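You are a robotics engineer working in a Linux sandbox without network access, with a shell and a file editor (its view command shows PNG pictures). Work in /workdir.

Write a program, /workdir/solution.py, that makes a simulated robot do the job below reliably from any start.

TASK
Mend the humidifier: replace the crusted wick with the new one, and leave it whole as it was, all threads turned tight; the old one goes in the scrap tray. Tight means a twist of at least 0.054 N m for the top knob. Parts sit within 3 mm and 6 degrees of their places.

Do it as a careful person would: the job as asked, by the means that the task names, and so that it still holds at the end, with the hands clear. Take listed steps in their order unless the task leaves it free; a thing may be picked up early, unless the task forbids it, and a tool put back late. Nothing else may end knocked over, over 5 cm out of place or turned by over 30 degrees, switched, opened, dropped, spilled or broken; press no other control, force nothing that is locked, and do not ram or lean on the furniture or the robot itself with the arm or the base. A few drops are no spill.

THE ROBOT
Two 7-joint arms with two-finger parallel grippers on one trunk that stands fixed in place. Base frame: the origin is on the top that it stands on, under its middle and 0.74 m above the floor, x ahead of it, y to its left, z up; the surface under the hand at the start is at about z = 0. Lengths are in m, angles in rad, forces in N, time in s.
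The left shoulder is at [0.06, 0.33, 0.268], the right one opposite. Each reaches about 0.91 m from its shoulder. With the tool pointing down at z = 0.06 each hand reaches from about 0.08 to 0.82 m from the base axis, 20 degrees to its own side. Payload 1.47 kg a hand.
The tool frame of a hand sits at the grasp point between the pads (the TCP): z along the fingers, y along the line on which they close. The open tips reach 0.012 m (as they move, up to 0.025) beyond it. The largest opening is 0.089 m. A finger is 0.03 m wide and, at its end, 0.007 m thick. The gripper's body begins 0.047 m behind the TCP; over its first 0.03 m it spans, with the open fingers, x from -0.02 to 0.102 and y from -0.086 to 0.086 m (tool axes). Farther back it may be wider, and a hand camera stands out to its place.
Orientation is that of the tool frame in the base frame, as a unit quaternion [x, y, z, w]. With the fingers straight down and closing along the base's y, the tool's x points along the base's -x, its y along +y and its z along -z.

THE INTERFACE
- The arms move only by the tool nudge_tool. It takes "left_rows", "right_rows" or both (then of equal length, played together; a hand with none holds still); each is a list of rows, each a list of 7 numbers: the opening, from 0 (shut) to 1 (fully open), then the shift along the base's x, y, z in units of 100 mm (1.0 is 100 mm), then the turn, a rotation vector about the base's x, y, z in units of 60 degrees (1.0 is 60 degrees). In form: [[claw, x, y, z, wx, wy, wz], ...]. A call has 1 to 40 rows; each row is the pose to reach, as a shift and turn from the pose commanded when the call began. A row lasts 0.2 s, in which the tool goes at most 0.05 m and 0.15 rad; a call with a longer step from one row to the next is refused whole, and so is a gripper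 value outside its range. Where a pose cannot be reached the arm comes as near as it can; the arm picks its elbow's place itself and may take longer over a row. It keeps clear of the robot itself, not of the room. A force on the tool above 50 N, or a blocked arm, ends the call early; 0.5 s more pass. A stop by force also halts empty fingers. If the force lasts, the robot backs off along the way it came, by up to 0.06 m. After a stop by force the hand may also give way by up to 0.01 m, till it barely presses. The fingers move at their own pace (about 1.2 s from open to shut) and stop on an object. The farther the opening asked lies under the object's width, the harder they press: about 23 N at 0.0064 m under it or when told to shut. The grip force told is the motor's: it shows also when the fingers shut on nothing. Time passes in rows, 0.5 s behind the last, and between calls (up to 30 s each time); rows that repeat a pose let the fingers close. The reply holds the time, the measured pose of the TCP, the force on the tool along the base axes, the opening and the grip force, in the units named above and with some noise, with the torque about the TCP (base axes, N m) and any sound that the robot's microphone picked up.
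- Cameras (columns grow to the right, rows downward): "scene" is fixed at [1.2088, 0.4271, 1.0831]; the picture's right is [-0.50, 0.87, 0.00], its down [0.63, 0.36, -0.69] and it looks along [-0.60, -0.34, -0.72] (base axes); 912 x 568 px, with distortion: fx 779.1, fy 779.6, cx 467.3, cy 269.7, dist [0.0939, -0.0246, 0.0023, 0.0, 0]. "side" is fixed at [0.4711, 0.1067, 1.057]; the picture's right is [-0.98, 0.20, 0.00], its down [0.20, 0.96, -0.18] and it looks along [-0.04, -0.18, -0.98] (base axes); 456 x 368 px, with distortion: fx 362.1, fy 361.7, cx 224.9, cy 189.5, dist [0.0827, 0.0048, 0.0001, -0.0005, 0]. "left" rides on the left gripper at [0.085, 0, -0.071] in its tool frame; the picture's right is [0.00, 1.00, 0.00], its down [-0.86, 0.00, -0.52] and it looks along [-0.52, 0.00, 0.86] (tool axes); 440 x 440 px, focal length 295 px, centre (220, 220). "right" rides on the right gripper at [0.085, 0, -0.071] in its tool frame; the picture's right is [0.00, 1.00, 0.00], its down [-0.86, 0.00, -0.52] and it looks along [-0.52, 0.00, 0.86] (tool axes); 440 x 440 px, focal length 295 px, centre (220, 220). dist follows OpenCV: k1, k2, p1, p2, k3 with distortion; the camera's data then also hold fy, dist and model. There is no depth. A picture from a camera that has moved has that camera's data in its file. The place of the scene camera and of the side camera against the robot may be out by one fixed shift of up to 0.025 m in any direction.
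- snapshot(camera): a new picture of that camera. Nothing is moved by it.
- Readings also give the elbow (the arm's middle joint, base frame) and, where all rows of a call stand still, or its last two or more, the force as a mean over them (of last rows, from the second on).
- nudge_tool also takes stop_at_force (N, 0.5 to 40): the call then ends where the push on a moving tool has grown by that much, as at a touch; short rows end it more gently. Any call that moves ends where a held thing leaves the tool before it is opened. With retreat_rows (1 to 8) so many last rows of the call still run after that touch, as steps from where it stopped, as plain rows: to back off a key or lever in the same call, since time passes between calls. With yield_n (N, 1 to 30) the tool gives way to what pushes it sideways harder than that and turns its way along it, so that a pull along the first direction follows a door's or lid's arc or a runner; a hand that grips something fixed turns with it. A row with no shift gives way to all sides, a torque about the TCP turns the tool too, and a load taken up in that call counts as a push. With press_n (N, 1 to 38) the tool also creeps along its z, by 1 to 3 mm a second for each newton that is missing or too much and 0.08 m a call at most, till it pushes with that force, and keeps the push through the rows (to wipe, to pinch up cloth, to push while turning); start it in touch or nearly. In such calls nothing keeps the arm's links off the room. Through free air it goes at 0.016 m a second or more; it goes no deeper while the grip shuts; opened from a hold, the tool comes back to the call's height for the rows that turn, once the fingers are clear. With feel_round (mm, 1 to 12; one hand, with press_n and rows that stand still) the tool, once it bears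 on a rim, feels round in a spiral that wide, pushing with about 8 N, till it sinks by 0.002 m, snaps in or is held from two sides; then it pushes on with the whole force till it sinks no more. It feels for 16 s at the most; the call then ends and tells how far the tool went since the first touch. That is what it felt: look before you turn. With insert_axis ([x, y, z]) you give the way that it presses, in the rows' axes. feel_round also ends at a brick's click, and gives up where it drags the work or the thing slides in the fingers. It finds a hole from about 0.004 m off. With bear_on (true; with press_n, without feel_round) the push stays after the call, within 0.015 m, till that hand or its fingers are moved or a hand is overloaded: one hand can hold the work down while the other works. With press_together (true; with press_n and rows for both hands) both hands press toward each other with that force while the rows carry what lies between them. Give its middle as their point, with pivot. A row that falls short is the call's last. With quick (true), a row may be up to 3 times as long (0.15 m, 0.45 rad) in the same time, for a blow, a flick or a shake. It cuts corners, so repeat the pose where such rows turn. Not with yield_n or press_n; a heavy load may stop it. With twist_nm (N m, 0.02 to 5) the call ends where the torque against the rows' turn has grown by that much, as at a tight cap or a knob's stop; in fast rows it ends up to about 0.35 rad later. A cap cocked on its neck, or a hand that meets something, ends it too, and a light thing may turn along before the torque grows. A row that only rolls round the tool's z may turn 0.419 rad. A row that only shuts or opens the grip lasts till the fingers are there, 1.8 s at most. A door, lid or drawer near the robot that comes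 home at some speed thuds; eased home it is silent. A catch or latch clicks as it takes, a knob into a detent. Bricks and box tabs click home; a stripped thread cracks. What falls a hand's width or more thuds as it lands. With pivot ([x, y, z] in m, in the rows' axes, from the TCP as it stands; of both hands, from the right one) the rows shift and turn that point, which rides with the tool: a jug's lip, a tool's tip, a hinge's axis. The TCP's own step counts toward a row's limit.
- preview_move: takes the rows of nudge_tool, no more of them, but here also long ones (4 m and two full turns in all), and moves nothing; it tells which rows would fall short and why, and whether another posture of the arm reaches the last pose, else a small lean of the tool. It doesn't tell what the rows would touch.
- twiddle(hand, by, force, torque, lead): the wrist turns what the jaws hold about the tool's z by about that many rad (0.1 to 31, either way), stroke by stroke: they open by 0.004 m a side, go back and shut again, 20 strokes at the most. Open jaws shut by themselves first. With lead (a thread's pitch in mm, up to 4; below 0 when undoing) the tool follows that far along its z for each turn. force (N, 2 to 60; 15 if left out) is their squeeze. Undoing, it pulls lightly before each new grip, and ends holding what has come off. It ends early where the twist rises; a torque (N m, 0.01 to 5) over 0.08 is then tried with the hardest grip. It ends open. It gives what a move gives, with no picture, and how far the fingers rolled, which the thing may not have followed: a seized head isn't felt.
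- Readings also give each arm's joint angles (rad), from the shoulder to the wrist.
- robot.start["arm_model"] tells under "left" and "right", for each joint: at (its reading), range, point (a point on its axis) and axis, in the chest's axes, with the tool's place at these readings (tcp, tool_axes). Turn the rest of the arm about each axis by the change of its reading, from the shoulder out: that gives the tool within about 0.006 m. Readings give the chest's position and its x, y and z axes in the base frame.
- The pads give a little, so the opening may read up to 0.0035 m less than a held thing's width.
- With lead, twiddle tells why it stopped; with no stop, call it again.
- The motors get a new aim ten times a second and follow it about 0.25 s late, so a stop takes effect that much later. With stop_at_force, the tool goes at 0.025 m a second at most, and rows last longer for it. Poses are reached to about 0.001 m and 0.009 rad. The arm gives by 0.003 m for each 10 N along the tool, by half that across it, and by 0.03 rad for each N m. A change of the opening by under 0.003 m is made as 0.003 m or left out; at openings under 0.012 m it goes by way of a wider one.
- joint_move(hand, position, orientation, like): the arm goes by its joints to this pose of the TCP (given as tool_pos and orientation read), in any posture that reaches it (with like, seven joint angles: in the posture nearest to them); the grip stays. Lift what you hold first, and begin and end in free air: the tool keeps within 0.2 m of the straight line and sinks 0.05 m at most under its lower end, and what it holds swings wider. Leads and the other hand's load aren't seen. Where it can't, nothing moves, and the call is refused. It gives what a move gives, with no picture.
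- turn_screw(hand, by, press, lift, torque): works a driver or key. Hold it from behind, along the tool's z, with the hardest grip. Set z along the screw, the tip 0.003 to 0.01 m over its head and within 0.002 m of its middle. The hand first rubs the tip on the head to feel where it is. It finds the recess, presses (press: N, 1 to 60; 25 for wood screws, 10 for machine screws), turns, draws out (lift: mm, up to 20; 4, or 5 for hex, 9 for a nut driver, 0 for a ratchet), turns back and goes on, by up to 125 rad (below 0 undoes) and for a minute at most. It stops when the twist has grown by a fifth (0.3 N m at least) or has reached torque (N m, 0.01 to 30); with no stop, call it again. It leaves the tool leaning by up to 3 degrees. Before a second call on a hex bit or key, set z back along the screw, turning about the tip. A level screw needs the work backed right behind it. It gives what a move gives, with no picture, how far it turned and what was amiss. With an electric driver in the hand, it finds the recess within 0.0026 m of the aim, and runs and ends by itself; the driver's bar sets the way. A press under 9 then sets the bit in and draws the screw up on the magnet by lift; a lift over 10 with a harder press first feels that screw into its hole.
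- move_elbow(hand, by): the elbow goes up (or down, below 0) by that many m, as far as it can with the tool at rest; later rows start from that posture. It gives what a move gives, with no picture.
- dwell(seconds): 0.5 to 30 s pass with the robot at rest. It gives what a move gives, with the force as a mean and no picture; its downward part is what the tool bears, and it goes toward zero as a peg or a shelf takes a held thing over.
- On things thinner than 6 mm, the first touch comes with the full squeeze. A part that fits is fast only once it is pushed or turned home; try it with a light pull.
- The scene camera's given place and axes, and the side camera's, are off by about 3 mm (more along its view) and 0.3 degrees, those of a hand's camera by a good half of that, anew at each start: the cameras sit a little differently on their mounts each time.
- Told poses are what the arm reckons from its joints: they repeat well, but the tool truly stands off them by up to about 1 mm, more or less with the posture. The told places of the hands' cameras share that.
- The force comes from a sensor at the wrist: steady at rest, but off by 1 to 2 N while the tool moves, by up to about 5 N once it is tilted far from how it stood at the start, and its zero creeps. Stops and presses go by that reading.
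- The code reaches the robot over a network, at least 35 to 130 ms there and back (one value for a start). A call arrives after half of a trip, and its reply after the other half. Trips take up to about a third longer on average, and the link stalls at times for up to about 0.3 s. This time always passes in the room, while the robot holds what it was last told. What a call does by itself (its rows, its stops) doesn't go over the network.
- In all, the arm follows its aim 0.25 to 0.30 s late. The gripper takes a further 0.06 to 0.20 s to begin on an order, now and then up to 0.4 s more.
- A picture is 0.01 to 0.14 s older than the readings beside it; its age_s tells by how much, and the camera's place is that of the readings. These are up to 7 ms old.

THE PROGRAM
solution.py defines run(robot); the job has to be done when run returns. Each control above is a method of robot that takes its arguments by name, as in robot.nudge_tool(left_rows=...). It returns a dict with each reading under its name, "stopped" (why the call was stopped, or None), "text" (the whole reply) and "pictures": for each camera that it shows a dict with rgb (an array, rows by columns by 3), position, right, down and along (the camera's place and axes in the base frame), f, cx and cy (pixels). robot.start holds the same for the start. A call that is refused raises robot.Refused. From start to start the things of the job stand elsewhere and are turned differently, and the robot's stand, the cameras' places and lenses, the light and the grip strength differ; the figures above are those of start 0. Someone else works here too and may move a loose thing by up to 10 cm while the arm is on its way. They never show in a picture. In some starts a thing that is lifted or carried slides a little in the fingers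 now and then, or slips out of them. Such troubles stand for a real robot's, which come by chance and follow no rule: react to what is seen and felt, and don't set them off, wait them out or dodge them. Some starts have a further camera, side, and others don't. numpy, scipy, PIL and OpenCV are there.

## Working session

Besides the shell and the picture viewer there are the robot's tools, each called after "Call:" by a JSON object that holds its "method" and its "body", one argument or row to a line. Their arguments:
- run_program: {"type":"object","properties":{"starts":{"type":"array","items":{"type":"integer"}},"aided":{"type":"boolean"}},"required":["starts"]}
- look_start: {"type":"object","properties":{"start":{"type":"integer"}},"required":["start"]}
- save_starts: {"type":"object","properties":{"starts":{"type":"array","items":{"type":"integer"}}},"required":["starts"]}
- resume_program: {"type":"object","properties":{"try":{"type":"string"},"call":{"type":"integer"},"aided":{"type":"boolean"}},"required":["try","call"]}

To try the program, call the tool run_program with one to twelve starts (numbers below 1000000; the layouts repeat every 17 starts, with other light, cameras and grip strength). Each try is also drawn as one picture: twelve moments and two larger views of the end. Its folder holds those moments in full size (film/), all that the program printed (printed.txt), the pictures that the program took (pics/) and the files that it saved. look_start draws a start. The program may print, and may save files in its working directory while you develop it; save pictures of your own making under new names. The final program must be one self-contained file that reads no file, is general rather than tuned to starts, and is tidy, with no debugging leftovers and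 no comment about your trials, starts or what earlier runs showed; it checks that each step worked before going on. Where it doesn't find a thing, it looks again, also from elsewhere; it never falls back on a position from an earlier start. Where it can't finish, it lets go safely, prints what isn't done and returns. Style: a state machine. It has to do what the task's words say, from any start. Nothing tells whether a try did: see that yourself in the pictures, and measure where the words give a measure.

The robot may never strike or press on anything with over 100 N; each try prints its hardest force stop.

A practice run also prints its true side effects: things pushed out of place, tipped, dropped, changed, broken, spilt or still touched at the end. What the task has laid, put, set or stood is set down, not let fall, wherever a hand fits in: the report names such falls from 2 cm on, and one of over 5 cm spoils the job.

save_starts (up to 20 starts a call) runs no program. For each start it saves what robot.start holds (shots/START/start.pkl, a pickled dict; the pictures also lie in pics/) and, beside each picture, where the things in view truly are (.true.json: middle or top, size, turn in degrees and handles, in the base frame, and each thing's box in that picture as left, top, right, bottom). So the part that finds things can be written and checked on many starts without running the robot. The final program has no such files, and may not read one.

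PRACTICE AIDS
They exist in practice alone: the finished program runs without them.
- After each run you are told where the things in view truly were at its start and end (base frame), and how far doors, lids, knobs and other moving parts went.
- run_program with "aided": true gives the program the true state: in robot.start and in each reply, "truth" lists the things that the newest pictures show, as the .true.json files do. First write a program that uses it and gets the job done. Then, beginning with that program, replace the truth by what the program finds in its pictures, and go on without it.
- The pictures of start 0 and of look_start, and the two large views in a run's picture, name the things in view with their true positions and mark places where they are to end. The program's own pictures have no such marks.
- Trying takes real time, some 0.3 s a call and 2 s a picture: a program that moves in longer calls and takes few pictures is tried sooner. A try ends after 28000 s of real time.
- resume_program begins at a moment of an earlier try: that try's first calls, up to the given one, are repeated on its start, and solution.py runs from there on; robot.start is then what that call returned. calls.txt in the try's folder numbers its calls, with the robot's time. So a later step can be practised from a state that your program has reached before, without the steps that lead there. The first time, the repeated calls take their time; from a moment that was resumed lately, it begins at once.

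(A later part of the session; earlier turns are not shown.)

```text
   345 t556.6 l n39 p[502.7 -15.  195.7] miss[ 0.1 -0.2  1. ] az-109 sw289 ti0 F[-0.9  0.   0.2] Tz-0.02 o28.1 press,twist STOP:stopped in row 4 (left hand): the torque grew by the amount asked; the commanded pose is now the measured one [roll<stroke]
   346 t557.7 l n2 p[502.8 -15.  195.7] miss[0.1 0.  0. ] az-114 sw283 ti0 F[-3.3  1.6  6.2] Tz0.06 o28.1 press [roll<stroke]
   347 t558.8 l n2 p[502.9 -15.  195.7] miss[0.2 0.  0. ] az-120 sw278 ti0 F[-2.6  1.7  4.6] Tz0.09 o28.1 press [roll<stroke]
   348 t561.2 l n5 p[502.2 -15.  242.9] miss[-0.5  0.  -2.8] az-120 sw278 ti0 F[-0.7 -0.1 -0.1] Tz-0.02 o43.9  [let_go<screw]
   349 t564.1 l n11 p[502.6 -15.  241.6] miss[-0.1  0.  -1.3] az4 sw42 ti0 F[ 0.   0.3 -0.4] Tz0.00 o43.9  [roll<screw]
      see p350 humidifier [502.3 -14.    9. ] d[-0.3  0.8 -0. ] lean 0.2 e0.87 c0.45 ERR [-0.3  0.4] z -0.0 ttilt 0 [find<find_base<see_knob]
      see p350 knob [502.7 -14.6 166.9] d[ 0.  -0.  -0.1] lean 0.0 e0.92 c0.86 ERR [-0.3  0.4] z -0.1 ttilt 0 [see_knob<screw<run]
== inspect call 350 t564 cpu9 held=None stack=7
      see p351 humidifier [502.1 -14.    8.7] d[-0.6  0.6 -0.3] lean 0.3 e0.88 c0.33 ERR [-0.5  0.3] z -0.3 ttilt 0 [find<find_base<inspect]
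   352 t565.6 l n2 p[502.3 -14.8 300. ] miss[-0.4  0.2 -0.5] az4 sw42 ti0 F[-0.3  0.  -0.4] Tz-0.02 o43.9  [inspect<run]
The humidifier has its new wick and is closed; the old wick is in the scrap tray.
END t 565.6 calls 352 cpu 9.300298446

start 8: the program ran to its end; ended at 580 s after 357 calls; force stops 0; side effects: none; picture: runs/013_start8/film.png
truly, at the start (base frame, m): humidifier water bowl middle [0.548, -0.101, 0.094], turned 176.0 degrees; new wick middle [0.307, -0.157, 0.039], turned 169.0 degrees; wick retainer middle [0.548, -0.101, 0.085], turned 176.0 degrees; fan cartridge middle [0.548, -0.101, 0.104], turned 176.0 degrees; humidifier housing middle [0.548, -0.101, 0.094], turned 176.0 degrees; air deflector middle [0.548, -0.101, 0.157], turned 176.0 degrees; top knob middle [0.548, -0.101, 0.176], turned 176.0 degrees; scrap top [0.322, 0.064, 0.013], turned 179.0 degrees; humidifier leaflet middle [0.513, -0.328, 0.133], turned -179.0 degrees; scrap tray middle [0.322, 0.064, 0.02], turned 179.0 degrees; humidifier project board middle [0.526, -0.024, 0.005], turned 179.0 degrees
truly, at the end (base frame, m): humidifier water bowl middle [0.554, -0.099, 0.094], turned 173.0 degrees; new wick middle [0.554, -0.099, 0.047], turned -172.0 degrees; wick retainer middle [0.554, -0.1, 0.085], turned 172.0 degrees; fan cartridge middle [0.554, -0.099, 0.104], turned 166.0 degrees; humidifier housing middle [0.554, -0.1, 0.094], turned 172.0 degrees; air deflector middle [0.555, -0.099, 0.157], turned 171.0 degrees; top knob middle [0.554, -0.099, 0.176], turned 10.0 degrees; crusted wick middle [0.308, 0.064, 0.043], turned 173.0 degrees; scrap top [0.322, 0.064, 0.013], turned 179.0 degrees; humidifier project board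 middle [0.526, -0.024, 0.005], turned 179.0 degrees; humidifier leaflet middle [0.513, -0.328, 0.133], turned -179.0 degrees; scrap tray middle [0.322, 0.064, 0.02], turned 179.0 degrees
2  167.6] d[-0.1  0.   0.1] lean 0.0 e0.86 c0.72 ERR [-0.1 -1.2] z -0.4 ttilt 0 [see_knob<grip_knob<screw]
   344 t551.3 l n1 p[553.6 -99.9 194.5] miss[ 0.6  0.3 -1.4] az-95 sw306 ti0 F[ 0.   0.4 -0.1] Tz-0.02 o36.9  [grip_knob<screw]
   345 t553.1 l n1 p[553.1 -99.7 195.3] miss[ 0.1  0.5 -0.6] az-95 sw306 ti0 F[-1.6  0.6  0.4] Tz-0.01 o27.3  [grip<grip]
   346 t561.4 l n38 p[553.8 -99.4 194.2] miss[ 0.8  0.8 -0.8] az5 sw46 ti0 F[-2.6  1.   4.2] Tz-0.01 o27.3 press,twist [roll<stroke]
   347 t565.7 l n13 p[ 554.2 -100.1  191. ] miss[ 1.2  0.1 -3.2] az-95 sw306 ti0 F[-0.1 -0.2 -0.1] Tz-0.03 o36.3  [roll<grip_knob]
      see p348 humidifier [553.8 -99.9   8.7] d[ 0.8  0.3 -0.3] lean 0.1 e0.87 c0.40 ERR [-0.5 -1. ] z -0.3 ttilt 0 [find<find_base<see_knob]
      see p348 knob [ 553.4 -100.   166.3] d[-0.1  0.  -0.7] lean 0.0 e0.85 c0.67 ERR [-0.6 -1. ] z -0.7 ttilt 0 [see_knob<grip_knob<screw]
   349 t566.8 l n1 p[ 554.3 -100.1  194.3] miss[ 0.8 -0.1 -0.3] az-95 sw306 ti0 F[-0.1  0.   0.1] Tz-0.02 o36.3  [grip_knob<screw]
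   350 t568.9 l n1 p[ 554.  -100.   194.4] miss[ 0.5  0.  -0.2] az-95 sw306 ti0 F[-1.7 -1.6  0.2] Tz-0.01 o27.9  [grip<grip]
   351 t571.8 l n38 p[553.3 -99.6 194.5] miss[-0.2  0.4  0.8] az-160 sw241 ti0 F[-2.4 -0.3  1.1] Tz-0.06 o27.9 press,twist STOP:stopped in row 11 (left hand): the torque grew by the amount asked; the commanded pose is now the measured one [roll<stroke]
   352 t572.9 l n2 p[553.3 -99.5 194.4] miss[ 0.   0.1 -0.1] az-165 sw236 ti0 F[-2.8  1.4  5.7] Tz0.08 o27.9 press [roll<stroke]
   353 t575.4 l n5 p[553.5 -99.3 240.7] miss[ 0.2  0.3 -3.7] az-165 sw236 ti0 F[-0.5 -0.1  0.9] Tz-0.01 o44.0  [let_go<screw]
   354 t578.0 l n9 p[ 553.6 -100.2  240.5] miss[ 0.3 -0.6 -0.2] az1 sw42 ti0 F[-0.3  0.2  0.2] Tz-0.01 o44.0  [roll<screw]
      see p355 humidifier [ 554.3 -100.3    9.1] d[ 0.8 -0.2  0.1] lean 0.0 e0.90 c0.38 ERR [ 0.3 -1.1] z 0.1 ttilt 0 [find<find_base<see_knob]
      see p355 knob [ 554.3 -100.   166.6] d[-0.   0.1 -0.4] lean 0.0 e0.91 c0.84 ERR [ 0.3 -1. ] z -0.4 ttilt 0 [see_knob<screw<run]
== inspect call 355 t578 cpu9 held=None stack=7
      see p356 humidifier [ 554.5 -100.2    9.1] d[ 0.2 -0.   0.1] lean 0.1 e0.90 c0.27 ERR [ 0.4 -0.8] z 0.1 ttilt 0 [find<find_base<inspect]
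   357 t579.7 l n3 p[545.7 -93.6 299.5] miss[-0.1 -0.6 -1. ] az1 sw42 ti0 F[ 0.1  0.  -0.1] Tz-0.01 o44.0  [inspect<run]
The humidifier has its new wick and is closed; the old wick is in the scrap tray.
END t 579.7 calls 357 cpu 9.472132334

start 10: the program ran to its end; ended at 558 s after 379 calls; force stops 0; side effects: none; picture: runs/013_start10/film.png
truly, at the start (base frame, m): humidifier water bowl middle [0.366, 0.009, 0.094], turned 34.0 degrees; new wick middle [0.587, 0.118, 0.039], turned 81.0 degrees; wick retainer middle [0.366, 0.009, 0.085], turned 34.0 degrees; fan cartridge middle [0.367, 0.009, 0.104], turned 34.0 degrees; humidifier housing middle [0.366, 0.009, 0.094], turned 34.0 degrees; air deflector middle [0.366, 0.009, 0.157], turned 34.0 degrees; top knob middle [0.366, 0.009, 0.176], turned 34.0 degrees; scrap top [0.566, -0.029, 0.013], turned 0.0 degrees; humidifier leaflet middle [0.395, 0.345, 0.133], turned 1.0 degrees; humidifier project board middle [0.36, 0.055, 0.005], turned 0.0 degrees; scrap tray middle [0.566, -0.029, 0.02], turned 0.0 degrees
truly, at the end (base frame, m): humidifier water bowl middle [0.369, 0.012, 0.094], turned 30.0 degrees; new wick middle [0.369, 0.013, 0.047], turned 84.0 degrees; wick retainer middle [0.369, 0.012, 0.085], turned 30.0 degrees; fan cartridge middle [0.369, 0.012, 0.104], turned 30.0 degrees; humidifier housing middle [0.369, 0.012, 0.094], turned 31.0 degrees; air deflector middle [0.368, 0.012, 0.157], turned 53.0 degrees; top knob middle [0.369, 0.012, 0.176], turned 69.0 degrees; crusted wick middle [0.565, -0.023, 0.043], turned -26.0 degrees; scrap top [0.566, -0.028, 0.013], turned 0.0 degrees; humidifier project board middle [0.361, 0.055, 0.005],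 turned 0.0 degrees; scrap tray middle [0.566, -0.028, 0.02], turned 0.0 degrees; humidifier leaflet middle [0.395, 0.345, 0.133], turned 1.0 degrees
 F[-0.1  0.3  0.1] Tz-0.02 o36.3  [grip_knob<screw]
   365 t525.9 r n1 p[368.1  11.1 196.1] miss[ 0.   0.  -0.5] az5 sw43 ti0 F[0.  0.3 0.3] Tz-0.02 o27.3  [grip<grip]
   366 t534.7 r n39 p[368.   11.7 195. ] miss[-0.1  0.6 -0.7] az102 sw306 ti0 F[0.5 1.9 3. ] Tz0.00 o27.3 press,twist [roll<stroke]
   367 t538.4 r n13 p[368.4  10.9 192.4] miss[ 0.3 -0.2 -2.6] az6 sw42 ti0 F[0.  0.6 0.2] Tz-0.01 o36.3  [roll<grip_knob]
      see p368 humidifier [368.2  11.4   9. ] d[0.1 0.3 0. ] lean 0.0 e0.83 c0.37 ERR [0.3 0.3] z 0.0 ttilt 0 [find<find_base<see_knob]
      see p368 knob [368.3  11.2 167.5] d[-0.  -0.1  0.1] lean 0.0 e0.80 c0.55 ERR [0.3 0.2] z -0.5 ttilt 0 [see_knob<grip_knob<screw]
   369 t539.3 r n1 p[368.7  11.4 195.9] miss[0.4 0.1 0.1] az6 sw42 ti0 F[0.3 0.4 0.1] Tz-0.02 o36.3  [grip_knob<screw]
   370 t540.5 r n1 p[368.6  11.3 195.8] miss[ 0.3 -0.   0. ] az6 sw42 ti0 F[ 0.1 -0.4  0. ] Tz0.00 o27.6  [grip<grip]
   371 t548.4 r n39 p[368.   11.8 194.7] miss[-0.3  0.5 -0.2] az127 sw281 ti0 F[0.  0.1 0.3] Tz-0.08 o27.3 press,twist STOP:stopped in row 37 (right hand): the torque grew by the amount asked; the commanded pose is now the measured on [roll<stroke]
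   372 t549.5 r n2 p[368.1  11.8 194.7] miss[0.1 0.  0. ] az122 sw286 ti0 F[-1.9 -2.1  6. ] Tz0.07 o27.3 press [roll<stroke]
   373 t550.5 r n2 p[368.2  11.9 194.6] miss[ 0.2  0.1 -0.1] az116 sw292 ti0 F[-1.9 -2.2  6.1] Tz0.07 o27.3 press [roll<stroke]
   374 t551.5 r n2 p[368.3  12.6 194.8] miss[0.3 0.8 0.2] az111 sw297 ti0 F[-0.2  0.   3.9] Tz0.22 o27.3 press [roll<stroke]
   375 t553.5 r n5 p[367.7  11.9 242.8] miss[-0.3  0.1 -2. ] az110 sw298 ti0 F[ 0.2  0.3 -0.1] Tz-0.02 o43.7  [let_go<screw]
   376 t556.4 r n11 p[368.3  12.1 242.4] miss[ 0.3  0.3 -0.4] az5 sw43 ti0 F[0.2 0.7 0.2] Tz-0.02 o43.7  [roll<screw]
      see p377 humidifier [368.7  12.6   8.8] d[ 0.4  1.3 -0.2] lean 0.1 e0.79 c0.38 ERR [-0.8  0.6] z -0.2 ttilt 0 [find<find_base<see_knob]
      see p377 knob [368.3  12.6 167.6] d[ 0.  -0.   0.6] lean 0.0 e0.89 c0.59 ERR [-0.7  0.6] z 0.6 ttilt 0 [see_knob<screw<run]
== inspect call 377 t556 cpu10 held=None stack=7
      see p378 humidifier [368.5  12.7   8.8] d[ 0.3  0.1 -0.2] lean 0.0 e0.80 c0.31 ERR [-0.4  0.6] z -0.2 ttilt 0 [find<find_base<inspect]
   379 t557.7 r n2 p[368.   11.2 299.8] miss[ 0.  -0.6 -0.7] az5 sw43 ti0 F[0.2 0.3 0. ] Tz-0.01 o43.7  [inspect<run]
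The humidifier has its new wick and is closed; the old wick is in the scrap tray.
END t 557.7 calls 379 cpu 9.660601386

start 11: the program ran to its end; ended at 629 s after 417 calls; force stops 0; side effects: none; picture: runs/013_start11/film.png
truly, at the start (base frame, m): humidifier water bowl middle [0.68, -0.013, 0.094], turned 140.0 degrees; new wick middle [0.431, -0.084, 0.039], turned 26.0 degrees; fan cartridge middle [0.679, -0.012, 0.104], turned 140.0 degrees; fan spacer middle [0.68, -0.013, 0.124], turned 140.0 degrees; humidifier housing middle [0.68, -0.013, 0.094], turned 140.0 degrees; air deflector middle [0.68, -0.013, 0.157], turned 140.0 degrees; top knob middle [0.68, -0.013, 0.176], turned 140.0 degrees; scrap top [0.437, 0.052, 0.013], turned -174.0 degrees; scrap tray middle [0.437, 0.052, 0.02], turned -174.0 degrees
truly, at the end (base frame, m): humidifier water bowl middle [0.678, -0.012, 0.094], turned 140.0 degrees; new wick middle [0.678, -0.011, 0.047], turned 44.0 degrees; wick retainer middle [0.677, -0.011, 0.085], turned 142.0 degrees; fan cartridge middle [0.678, -0.011, 0.104], turned 151.0 degrees; humidifier housing middle [0.677, -0.012, 0.094], turned 139.0 degrees; air deflector middle [0.678, -0.012, 0.157], turned 141.0 degrees; top knob middle [0.678, -0.012, 0.176], turned -26.0 degrees; crusted wick middle [0.429, 0.05, 0.043], turned 134.0 degrees; scrap top [0.437, 0.052, 0.013], turned -174.0 degrees; humidifier project board middle [0.65, -0.011, 0.005], turned -174.0 degrees; scrap tray middle [0.437, 0.052, 0.02], turned -174.0 degrees; humidifier leaflet middle [0.628, -0.325, 0.133], turned -179.0 degrees
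-0.5  0.4  0.5] az-82 sw307 ti0 F[-0.2  0.3 -0.5] Tz0.02 o36.4  [grip_knob<screw]
   402 t606.9 l n1 p[622.8  18.2 196.7] miss[-0.3  0.4  1.1] az-82 sw307 ti0 F[2.  0.7 0.4] Tz0.02 o28.0  [grip<grip]
   403 t609.8 l n38 p[623.3  18.1 196.3] miss[0.2 0.3 1.6] az-138 sw251 ti1 F[0.9 1.  0.8] Tz-0.03 o28.0 press,twist STOP:stopped in row 9 (left hand): the torque grew by the amount asked; the commanded pose is now the measured one [roll<stroke]
   404 t610.8 l n2 p[623.3  18.1 196.3] miss[0. 0. 0.] az-143 sw246 ti1 F[-1.2  1.3  4.5] Tz0.10 o28.0 press [roll<stroke]
   405 t613.3 l n5 p[623.2  18.  242.2] miss[-0.1 -0.1 -4.1] az-143 sw246 ti1 F[ 0.1  0.2 -0.4] Tz0.02 o44.0  [let_go<screw]
   406 t615.7 l n9 p[623.4  18.2 242.6] miss[0.1 0.1 0.4] az13 sw42 ti0 F[-0.7  0.7 -0.2] Tz0.03 o44.0  [roll<screw]
      see p407 humidifier [623.5  19.    8.9] d[ 0.4  1.2 -0.1] lean 0.2 e0.86 c0.41 ERR [0.8 0.7] z -0.1 ttilt 0 [find<find_base<see_knob]
      see p407 knob [623.8  18.7 166.6] d[ 0.  -0.  -0.4] lean 0.0 e0.86 c0.83 ERR [0.8 0.7] z -0.4 ttilt 0 [see_knob<screw<run]
== put_back call 407 t616 cpu11 held=None stack=7
   409 t617.1 l n2 p[619.6  17.3 222.3] miss[0.6 0.  0.4] az16 sw46 ti14 F[0.3 0.  0. ] Tz0.05 o44.0  [travel<take]
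      see p410 humidifier [623.5  18.2   9. ] d[-0.3 -0.5 -0. ] lean 0.1 e0.85 c0.43 ERR [ 0.5 -0.2] z -0.0 ttilt 0 [find<find_base<find_mounted]
   411 t619.7 l n5 p[618.4  16.6 199.7] miss[-0.3  0.2  0.4] az16 sw45 ti25 F[ 0.2  0.1 -0.2] Tz0.07 o44.0 stop_ [take<carry_humidifier]
   412 t621.7 l n1 p[618.3  16.7 199.6] miss[-0.4  0.3  0.3] az16 sw45 ti25 F[-0.2  0.1  0.2] Tz0.09 o27.2  [grip<grip]
   413 t625.5 l n16 p[672.6 -12.3 199.8] miss[0.3 0.  0.5] az16 sw45 ti25 F[ 0.   0.  -5.1] Tz0.06 o27.2  [carry_humidifier<put_back]
   414 t627.5 l n5 p[672.6 -12.2 249.2] miss[ 0.3  0.1 -0.1] az16 sw45 ti25 F[ 0.2  0.2 -0.4] Tz0.06 o43.2  [let_go<carry_humidifier]
      see p415 humidifier [677.9 -11.2   8.7] d[ 0.2 -0.3 -0.3] lean 0.1 e0.88 c0.36 ERR [-0.4  0.6] z -0.3 ttilt 0 [find<find_base<carry_humidifier]
== inspect call 415 t628 cpu12 held=None stack=7
      see p416 humidifier [677.7 -11.2   8.7] d[ 0.1  0.2 -0.3] lean 0.1 e0.88 c0.39 ERR [-0.5  0.6] z -0.3 ttilt 0 [find<find_base<inspect]
   417 t628.9 l n2 p[663.8  -7.6 302.4] miss[ 0.2 -0.2  0.4] az16 sw45 ti14 F[ 0.3  0.2 -0.3] Tz0.05 o43.2  [inspect<run]
The humidifier has its new wick and is closed; the old wick is in the scrap tray.
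END t 628.9 calls 417 cpu 11.719347927

start 12: the program ran to its end; ended at 574 s after 362 calls; force stops 0; side effects: none; picture: runs/013_start12/film.png
truly, at the start (base frame, m): humidifier water bowl middle [0.603, -0.065, 0.094], turned -152.0 degrees; new wick middle [0.555, 0.064, 0.039], turned 109.0 degrees; fan cartridge middle [0.602, -0.066, 0.104], turned -152.0 degrees; humidifier housing middle [0.603, -0.065, 0.094], turned -152.0 degrees; air deflector middle [0.603, -0.065, 0.157], turned -152.0 degrees; top knob middle [0.603, -0.065, 0.176], turned -152.0 degrees; scrap top [0.39, 0.093, 0.013], turned -178.0 degrees; scrap tray middle [0.39, 0.093, 0.02], turned -178.0 degrees; humidifier leaflet middle [0.576, -0.287, 0.133], turned 177.0 degrees; humidifier project board middle [0.598, 0.016, 0.005], turned -178.0 degrees
truly, at the end (base frame, m): humidifier water bowl middle [0.602, -0.068, 0.094], turned -153.0 degrees; new wick middle [0.601, -0.068, 0.047], turned 86.0 degrees; wick retainer middle [0.602, -0.068, 0.085], turned -157.0 degrees; fan cartridge middle [0.601, -0.068, 0.104], turned -154.0 degrees; humidifier housing middle [0.602, -0.067, 0.094], turned -153.0 degrees; air deflector middle [0.602, -0.068, 0.157], turned -154.0 degrees; top knob middle [0.602, -0.068, 0.176], turned 49.0 degrees; crusted wick middle [0.39, 0.091, 0.043], turned -154.0 degrees; scrap top [0.39, 0.093, 0.013], turned -178.0 degrees; humidifier leaflet middle [0.576, -0.287, 0.133], turned 177.0 degrees; humidifier project board middle [0.598, 0.016, 0.005], turned -178.0 degrees; scrap tray middle [0.39, 0.093, 0.02], turned -178.0 degrees
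-0.1  0.9  1. ] az-91 sw306 ti0 F[0.4 0.4 0. ] Tz-0.03 o36.3  [grip_knob<screw]
   347 t552.9 l n1 p[571.8 -64.3 195.9] miss[-0.5  0.8  1.2] az-91 sw306 ti0 F[-1.3  0.6  0.2] Tz-0.02 o27.7  [grip<grip]
   348 t555.7 l n38 p[573.1 -65.  195.5] miss[0.8 0.1 1.7] az-150 sw247 ti0 F[0.3 0.  0.1] Tz-0.09 o27.7 press,twist STOP:stopped in row 10 (left hand): the torque grew by the amount asked; the commanded pose is now the measured one [roll<stroke]
   349 t556.8 l n2 p[573.2 -65.2 195.5] miss[ 0.1 -0.2  0. ] az-155 sw242 ti0 F[-1.8  1.1  5.6] Tz0.06 o27.7 press [roll<stroke]
   350 t559.0 l n5 p[573.2 -64.7 240.5] miss[ 0.1  0.3 -5. ] az-156 sw242 ti0 F[ 0.1  0.4 -0.5] Tz-0.02 o44.1  [let_go<screw]
   351 t561.6 l n9 p[573.  -65.3 241.4] miss[-0.1 -0.3  0.9] az5 sw43 ti0 F[0.2 0.2 0.1] Tz-0.02 o44.1  [roll<screw]
      see p352 humidifier [571.5 -65.5   8.5] d[-0.8 -0.5 -0.5] lean 0.0 e0.90 c0.42 ERR [0.5 1.3] z -0.5 ttilt 0 [find<find_base<see_knob]
      see p352 knob [571.5 -65.8 167.2] d[ 0.  -0.1  0.2] lean 0.0 e0.81 c0.83 ERR [0.5 1.2] z 0.2 ttilt 0 [see_knob<screw<run]
== put_back call 352 t562 cpu10 held=None stack=7
   354 t563.0 l n2 p[567.2 -66.4 222.3] miss[0.7 0.  0.4] az9 sw47 ti14 F[ 0.2  0.  -0.1] Tz-0.02 o44.1  [travel<take]
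      see p355 humidifier [572.3 -65.2   8.3] d[ 0.8  0.4 -0.7] lean 0.1 e0.92 c0.44 ERR [1.1 1.6] z -0.7 ttilt 0 [find<find_base<find_mounted]
   356 t565.8 l n5 p[567.4 -65.7 199.4] miss[0.3 0.5 0.1] az9 sw47 ti25 F[0.1 0.  0. ] Tz-0.02 o44.1 stop_ [take<carry_humidifier]
   357 t567.7 l n1 p[566.8 -66.8 200. ] miss[-0.3 -0.6  0.7] az9 sw47 ti25 F[-1.8 -0.9  0.3] Tz-0.01 o27.7  [grip<grip]
   358 t570.8 l n12 p[597.4 -67.  200.2] miss[0.3 0.1 0.9] az9 sw45 ti25 F[ 0.1 -0.3 -5.7] Tz-0.01 o27.7  [carry_humidifier<put_back]
   359 t572.8 l n5 p[597.1 -67.2 250.1] miss[-0.  -0.1  0.8] az9 sw45 ti25 F[ 0.2 -0.1 -0.2] Tz-0.02 o43.7  [let_go<carry_humidifier]
      see p360 humidifier [602.5 -66.    8.6] d[-0.2  0.2 -0.4] lean 0.2 e0.90 c0.39 ERR [0.7 1.4] z -0.4 ttilt 0 [find<find_base<carry_humidifier]
== inspect call 360 t573 cpu10 held=None stack=7
      see p361 humidifier [602.4 -66.    8.6] d[-0.3  0.5 -0.4] lean 0.2 e0.90 c0.38 ERR [0.6 1.4] z -0.4 ttilt 0 [find<find_base<inspect]
   362 t574.3 l n2 p[597.3 -67.2 302.5] miss[ 0.2 -0.1  0.6] az9 sw45 ti14 F[-0.3  0.3  0. ] Tz-0.02 o43.7  [inspect<run]
The humidifier has its new wick and is closed; the old wick is in the scrap tray.
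END t 574.3 calls 362 cpu 10.370612044

start 13: the program ran to its end; ended at 567 s after 365 calls; force stops 0; side effects: none; picture: runs/013_start13/film.png
truly, at the start (base frame, m): humidifier water bowl middle [0.439, -0.094, 0.094], turned 147.0 degrees; new wick middle [0.315, -0.048, 0.039], turned 3.0 degrees; wick retainer middle [0.439, -0.094, 0.085], turned 147.0 degrees; fan cartridge middle [0.439, -0.094, 0.104], turned 147.0 degrees; fan spacer middle [0.439, -0.094, 0.124], turned 147.0 degrees; humidifier housing middle [0.439, -0.094, 0.094], turned 147.0 degrees; air deflector middle [0.439, -0.094, 0.157], turned 147.0 degrees; top knob middle [0.439, -0.094, 0.176], turned 147.0 degrees; scrap top [0.285, 0.094, 0.013], turned 173.0 degrees; scrap tray middle [0.285, 0.094, 0.02], turned 173.0 degrees; humidifier project board middle [0.478, -0.015, 0.005], turned 173.0 degrees; humidifier leaflet middle [0.544, -0.336, 0.133], turned -177.0 degrees
truly, at the end (base frame, m): humidifier water bowl middle [0.439, -0.095, 0.094], turned 147.0 degrees; new wick middle [0.439, -0.094, 0.047], turned -5.0 degrees; wick retainer middle [0.438, -0.096, 0.085], turned 151.0 degrees; fan cartridge middle [0.438, -0.095, 0.104], turned 152.0 degrees; fan spacer middle [0.439, -0.096, 0.124], turned 147.0 degrees; humidifier housing middle [0.439, -0.096, 0.094], turned 145.0 degrees; air deflector middle [0.439, -0.096, 0.157], turned 146.0 degrees; top knob middle [0.439, -0.095, 0.176], turned 5.0 degrees; crusted wick middle [0.279, 0.094, 0.043], turned 144.0 degrees; scrap top [0.285, 0.094, 0.013], turned 173.0 degrees; humidifier project board middle [0.479, -0.015, 0.005], turned 173.0 degrees; humidifier leaflet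 middle [0.544, -0.336, 0.133], turned -177.0 degrees; scrap tray middle [0.285, 0.094, 0.02], turned 173.0 degrees
    see p351 knob [438.8 -95.4 167.1] d[-0.   0.  -0.1] lean 0.0 e0.82 c0.61 ERR [-0.2 -0.4] z -0.9 ttilt 0 [see_knob<grip_knob<screw]
   352 t539.4 l n1 p[438.5 -94.7 195.1] miss[-0.3  0.7 -0.3] az-102 sw306 ti0 F[-0.1 -0.2  0.4] Tz-0.01 o36.4  [grip_knob<screw]
   353 t541.2 l n1 p[439.1 -94.9 195.6] miss[0.3 0.5 0.2] az-102 sw306 ti0 F[ 0.3 -0.5  0.2] Tz-0.01 o27.5  [grip<grip]
   354 t550.0 l n39 p[439.2 -95.2 194.4] miss[ 0.4  0.2 -0.1] az-6 sw42 ti0 F[-1.   1.2  4.1] Tz0.00 o27.5 press,twist [roll<stroke]
   355 t554.6 l n13 p[438.4 -94.9 192. ] miss[-0.4  0.5 -2.4] az-102 sw306 ti0 F[0.1 0.  0.4] Tz-0.01 o36.7  [roll<grip_knob]
      see p356 humidifier [438.6 -95.5   8.7] d[-0.2 -0.  -0.3] lean 0.1 e0.86 c0.45 ERR [-0.2 -0.5] z -0.3 ttilt 0 [find<find_base<see_knob]
      see p356 knob [438.8 -95.5 166.2] d[ 0.   0.  -0.8] lean 0.0 e0.84 c0.62 ERR [-0.2 -0.5] z -0.8 ttilt 0 [see_knob<grip_knob<screw]
   357 t555.6 l n1 p[438.3 -95.  194.9] miss[-0.5  0.5  0.4] az-102 sw306 ti0 F[ 0.  -0.1  0.4] Tz-0.02 o36.7  [grip_knob<screw]
   358 t557.6 l n1 p[438.9 -95.1 194.9] miss[0.1 0.4 0.4] az-102 sw306 ti0 F[ 0.8 -0.3  0.2] Tz-0.02 o28.1  [grip<grip]
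   359 t559.6 l n39 p[438.9 -95.3 194.8] miss[0.1 0.2 1.2] az-139 sw269 ti0 F[0.5 0.  0.8] Tz-0.08 o28.1 press,twist STOP:stopped in row 7 (left hand): the torque grew by the amount asked; the commanded pose is now the measured one [roll<stroke]
   360 t560.6 l n2 p[439.  -95.4 194.7] miss[ 0.1 -0.1 -0.1] az-145 sw263 ti1 F[-1.4  1.1  5.5] Tz0.06 o28.1 press [roll<stroke]
   361 t563.1 l n5 p[438.4 -95.  241.3] miss[-0.5  0.3 -3.4] az-145 sw263 ti0 F[-0.1  0.   0.6] Tz-0.02 o44.0  [let_go<screw]
   362 t565.7 l n10 p[438.6 -95.7 241.3] miss[-0.3 -0.4  0. ] az-8 sw40 ti0 F[-0.3 -0.3  0.3] Tz-0.03 o44.0  [roll<screw]
      see p363 humidifier [438.4 -95.9   8.9] d[-0.4 -0.4 -0.1] lean 0.1 e0.89 c0.49 ERR [-0.3 -0.7] z -0.1 ttilt 0 [find<find_base<see_knob]
      see p363 knob [438.8 -95.6 167. ] d[ 0.   0.1 -0. ] lean 0.0 e0.80 c0.85 ERR [-0.2 -0.6] z -0.0 ttilt 0 [see_knob<screw<run]
== inspect call 363 t566 cpu10 held=None stack=7
      see p364 humidifier [438.2 -95.9   8.8] d[-0.5 -0.2 -0.2] lean 0.2 e0.87 c0.32 ERR [-0.4 -0.5] z -0.2 ttilt 0 [find<find_base<inspect]
   365 t567.1 l n2 p[439.2 -95.2 300.4] miss[ 0.3  0.1 -0.1] az-8 sw40 ti1 F[-0.3  0.  -0.2] Tz-0.02 o44.0  [inspect<run]
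The humidifier has its new wick and is closed; the old wick is in the scrap tray.
END t 567.1 calls 365 cpu 10.531977403

start 14: the program ran to its end; ended at 557 s after 383 calls; force stops 0; side effects: none; picture: runs/013_start14/film.png
truly, at the start (base frame, m): humidifier water bowl middle [0.536, 0.024, 0.094], turned 167.0 degrees; new wick middle [0.428, 0.047, 0.039], turned -8.0 degrees; fan cartridge middle [0.535, 0.024, 0.104], turned 167.0 degrees; humidifier housing middle [0.536, 0.024, 0.094], turned 167.0 degrees; air deflector middle [0.536, 0.024, 0.157], turned 167.0 degrees; top knob middle [0.536, 0.024, 0.176], turned 167.0 degrees; scrap top [0.382, 0.149, 0.013], turned 173.0 degrees; humidifier leaflet middle [0.533, -0.29, 0.133], turned -180.0 degrees; scrap tray middle [0.382, 0.149, 0.02], turned 173.0 degrees; humidifier project board middle [0.575, 0.04, 0.005], turned 173.0 degrees
truly, at the end (base frame, m): humidifier water bowl middle [0.541, 0.019, 0.094], turned 157.0 degrees; new wick middle [0.541, 0.019, 0.047], turned -13.0 degrees; wick retainer middle [0.541, 0.019, 0.085], turned 158.0 degrees; fan cartridge middle [0.54, 0.02, 0.104], turned 156.0 degrees; humidifier housing middle [0.541, 0.019, 0.094], turned 151.0 degrees; air deflector middle [0.54, 0.019, 0.157], turned 156.0 degrees; top knob middle [0.541, 0.019, 0.176], turned -5.0 degrees; crusted wick middle [0.38, 0.148, 0.043], turned 156.0 degrees; scrap top [0.382, 0.148, 0.013], turned 173.0 degrees; humidifier project board middle [0.575, 0.04, 0.005], turned 173.0 degrees; scrap tray middle [0.382, 0.148, 0.02], turned 173.0 degrees; humidifier leaflet middle [0.533, -0.29, 0.133], turned -180.0 degrees
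<find_base<see_knob]
      see p369 knob [540.5  19.3 169.2] d[ 0.2 -0.   0.4] lean 0.0 e0.89 c0.73 ERR [-0.5  0.3] z 1.2 ttilt 0 [see_knob<grip_knob<screw]
   370 t533.1 l n1 p[540.2  19.1 197.2] miss[-0.1 -0.2 -0.3] az-85 sw308 ti0 F[-0.4  0.   0.8] Tz-0.01 o36.7  [grip_knob<screw]
   371 t534.7 l n1 p[540.7  19.  197.3] miss[ 0.4 -0.3 -0.2] az-85 sw308 ti0 F[0.1 0.  1.1] Tz-0.01 o27.3  [grip<grip]
   372 t538.0 l n12 p[540.8  19.  196.1] miss[ 0.5 -0.3 -0.5] az10 sw43 ti0 F[-3.1  2.   6.1] Tz0.02 o27.3 press,twist [roll<stroke]
   373 t541.8 l n13 p[540.1  19.  193.4] miss[-0.2 -0.3 -2.7] az-85 sw308 ti0 F[-1.   0.   0.9] Tz0.00 o36.3  [roll<grip_knob]
      see p374 humidifier [541.   18.9   9.2] d[ 0.6 -0.4  0.2] lean 0.1 e0.88 c0.41 ERR [-0.2 -0.1] z 0.2 ttilt 0 [find<find_base<see_knob]
      see p374 knob [540.9  19.  168.5] d[0.1 0.  0.2] lean 0.0 e0.79 c0.69 ERR [-0.1 -0. ] z 1.5 ttilt 0 [see_knob<grip_knob<screw]
   375 t542.8 l n1 p[540.5  18.8 197.1] miss[-0.3 -0.1  0.3] az-85 sw308 ti0 F[-0.8 -0.1  1.2] Tz0.00 o36.3  [grip_knob<screw]
   376 t544.0 l n1 p[541.   18.9 196.9] miss[ 0.2 -0.   0.1] az-85 sw308 ti0 F[-0.3  0.1  1.4] Tz0.00 o27.3  [grip<grip]
   377 t550.8 l n39 p[541.   18.8 196. ] miss[ 0.2 -0.1  0.2] az73 sw106 ti0 F[-1.1  0.3  1.4] Tz-0.05 o27.3 press,twist STOP:stopped in row 32 (left hand): the torque grew by the amount asked; the commanded pose is now the measured one [roll<stroke]
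   378 t551.8 l n2 p[541.   18.7 196. ] miss[ 0.  -0.1  0. ] az68 sw101 ti0 F[-2.3  1.   4.5] Tz0.09 o27.3 press [roll<stroke]
   379 t554.2 l n5 p[541.1  18.6 244.6] miss[ 0.1 -0.2 -1.4] az68 sw101 ti0 F[-0.5 -0.1  0.8] Tz0.00 o43.7  [let_go<screw]
   380 t555.4 l n3 p[541.5  18.6 244.5] miss[ 0.5 -0.2 -0.1] az3 sw36 ti1 F[ 0.  -0.7  1. ] Tz0.00 o43.7  [roll<screw]
      see p381 humidifier [540.8  19.3   9. ] d[0.  0.4 0. ] lean 0.1 e0.87 c0.43 ERR [-0.3  0.1] z 0.0 ttilt 0 [find<find_base<see_knob]
      see p381 knob [540.7  18.9 167.6] d[ 0.  -0.1  0.1] lean 0.0 e0.86 c0.84 ERR [-0.3 -0.1] z 0.6 ttilt 0 [see_knob<screw<run]
== inspect call 381 t555 cpu10 held=None stack=7
      see p382 humidifier [541.   19.8   9.1] d[0.2 0.7 0.1] lean 0.2 e0.87 c0.34 ERR [-0.   0.2] z 0.1 ttilt 0 [find<find_base<inspect]
   383 t556.7 l n2 p[541.3  18.8 300.2] miss[ 0.3  0.  -0.3] az3 sw36 ti0 F[-0.5 -0.1  1.3] Tz0.00 o43.7  [inspect<run]
The humidifier has its new wick and is closed; the old wick is in the scrap tray.
END t 556.7 calls 383 cpu 9.880425902
```

```bash
cd /workdir && ls && wc -l src/*.py && cat build.sh
```

```text
build.sh
exp
pics
runs
shots
solution.py
src
start0
tmp
  189 src/hand.py
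  351 src/job.py
  251 src/parts.py
  147 src/plan.py
  367 src/vision.py
  247 src/worker.py
 1552 total
#!/bin/bash
cd /workdir
cat src/vision.py src/parts.py src/hand.py src/plan.py src/worker.py src/job.py > solution.py
if [ "$1" = dev ]; then cat exp/devlog.py >> solution.py; fi
python3 -m py_compile solution.py && rm -rf __pycache__
```

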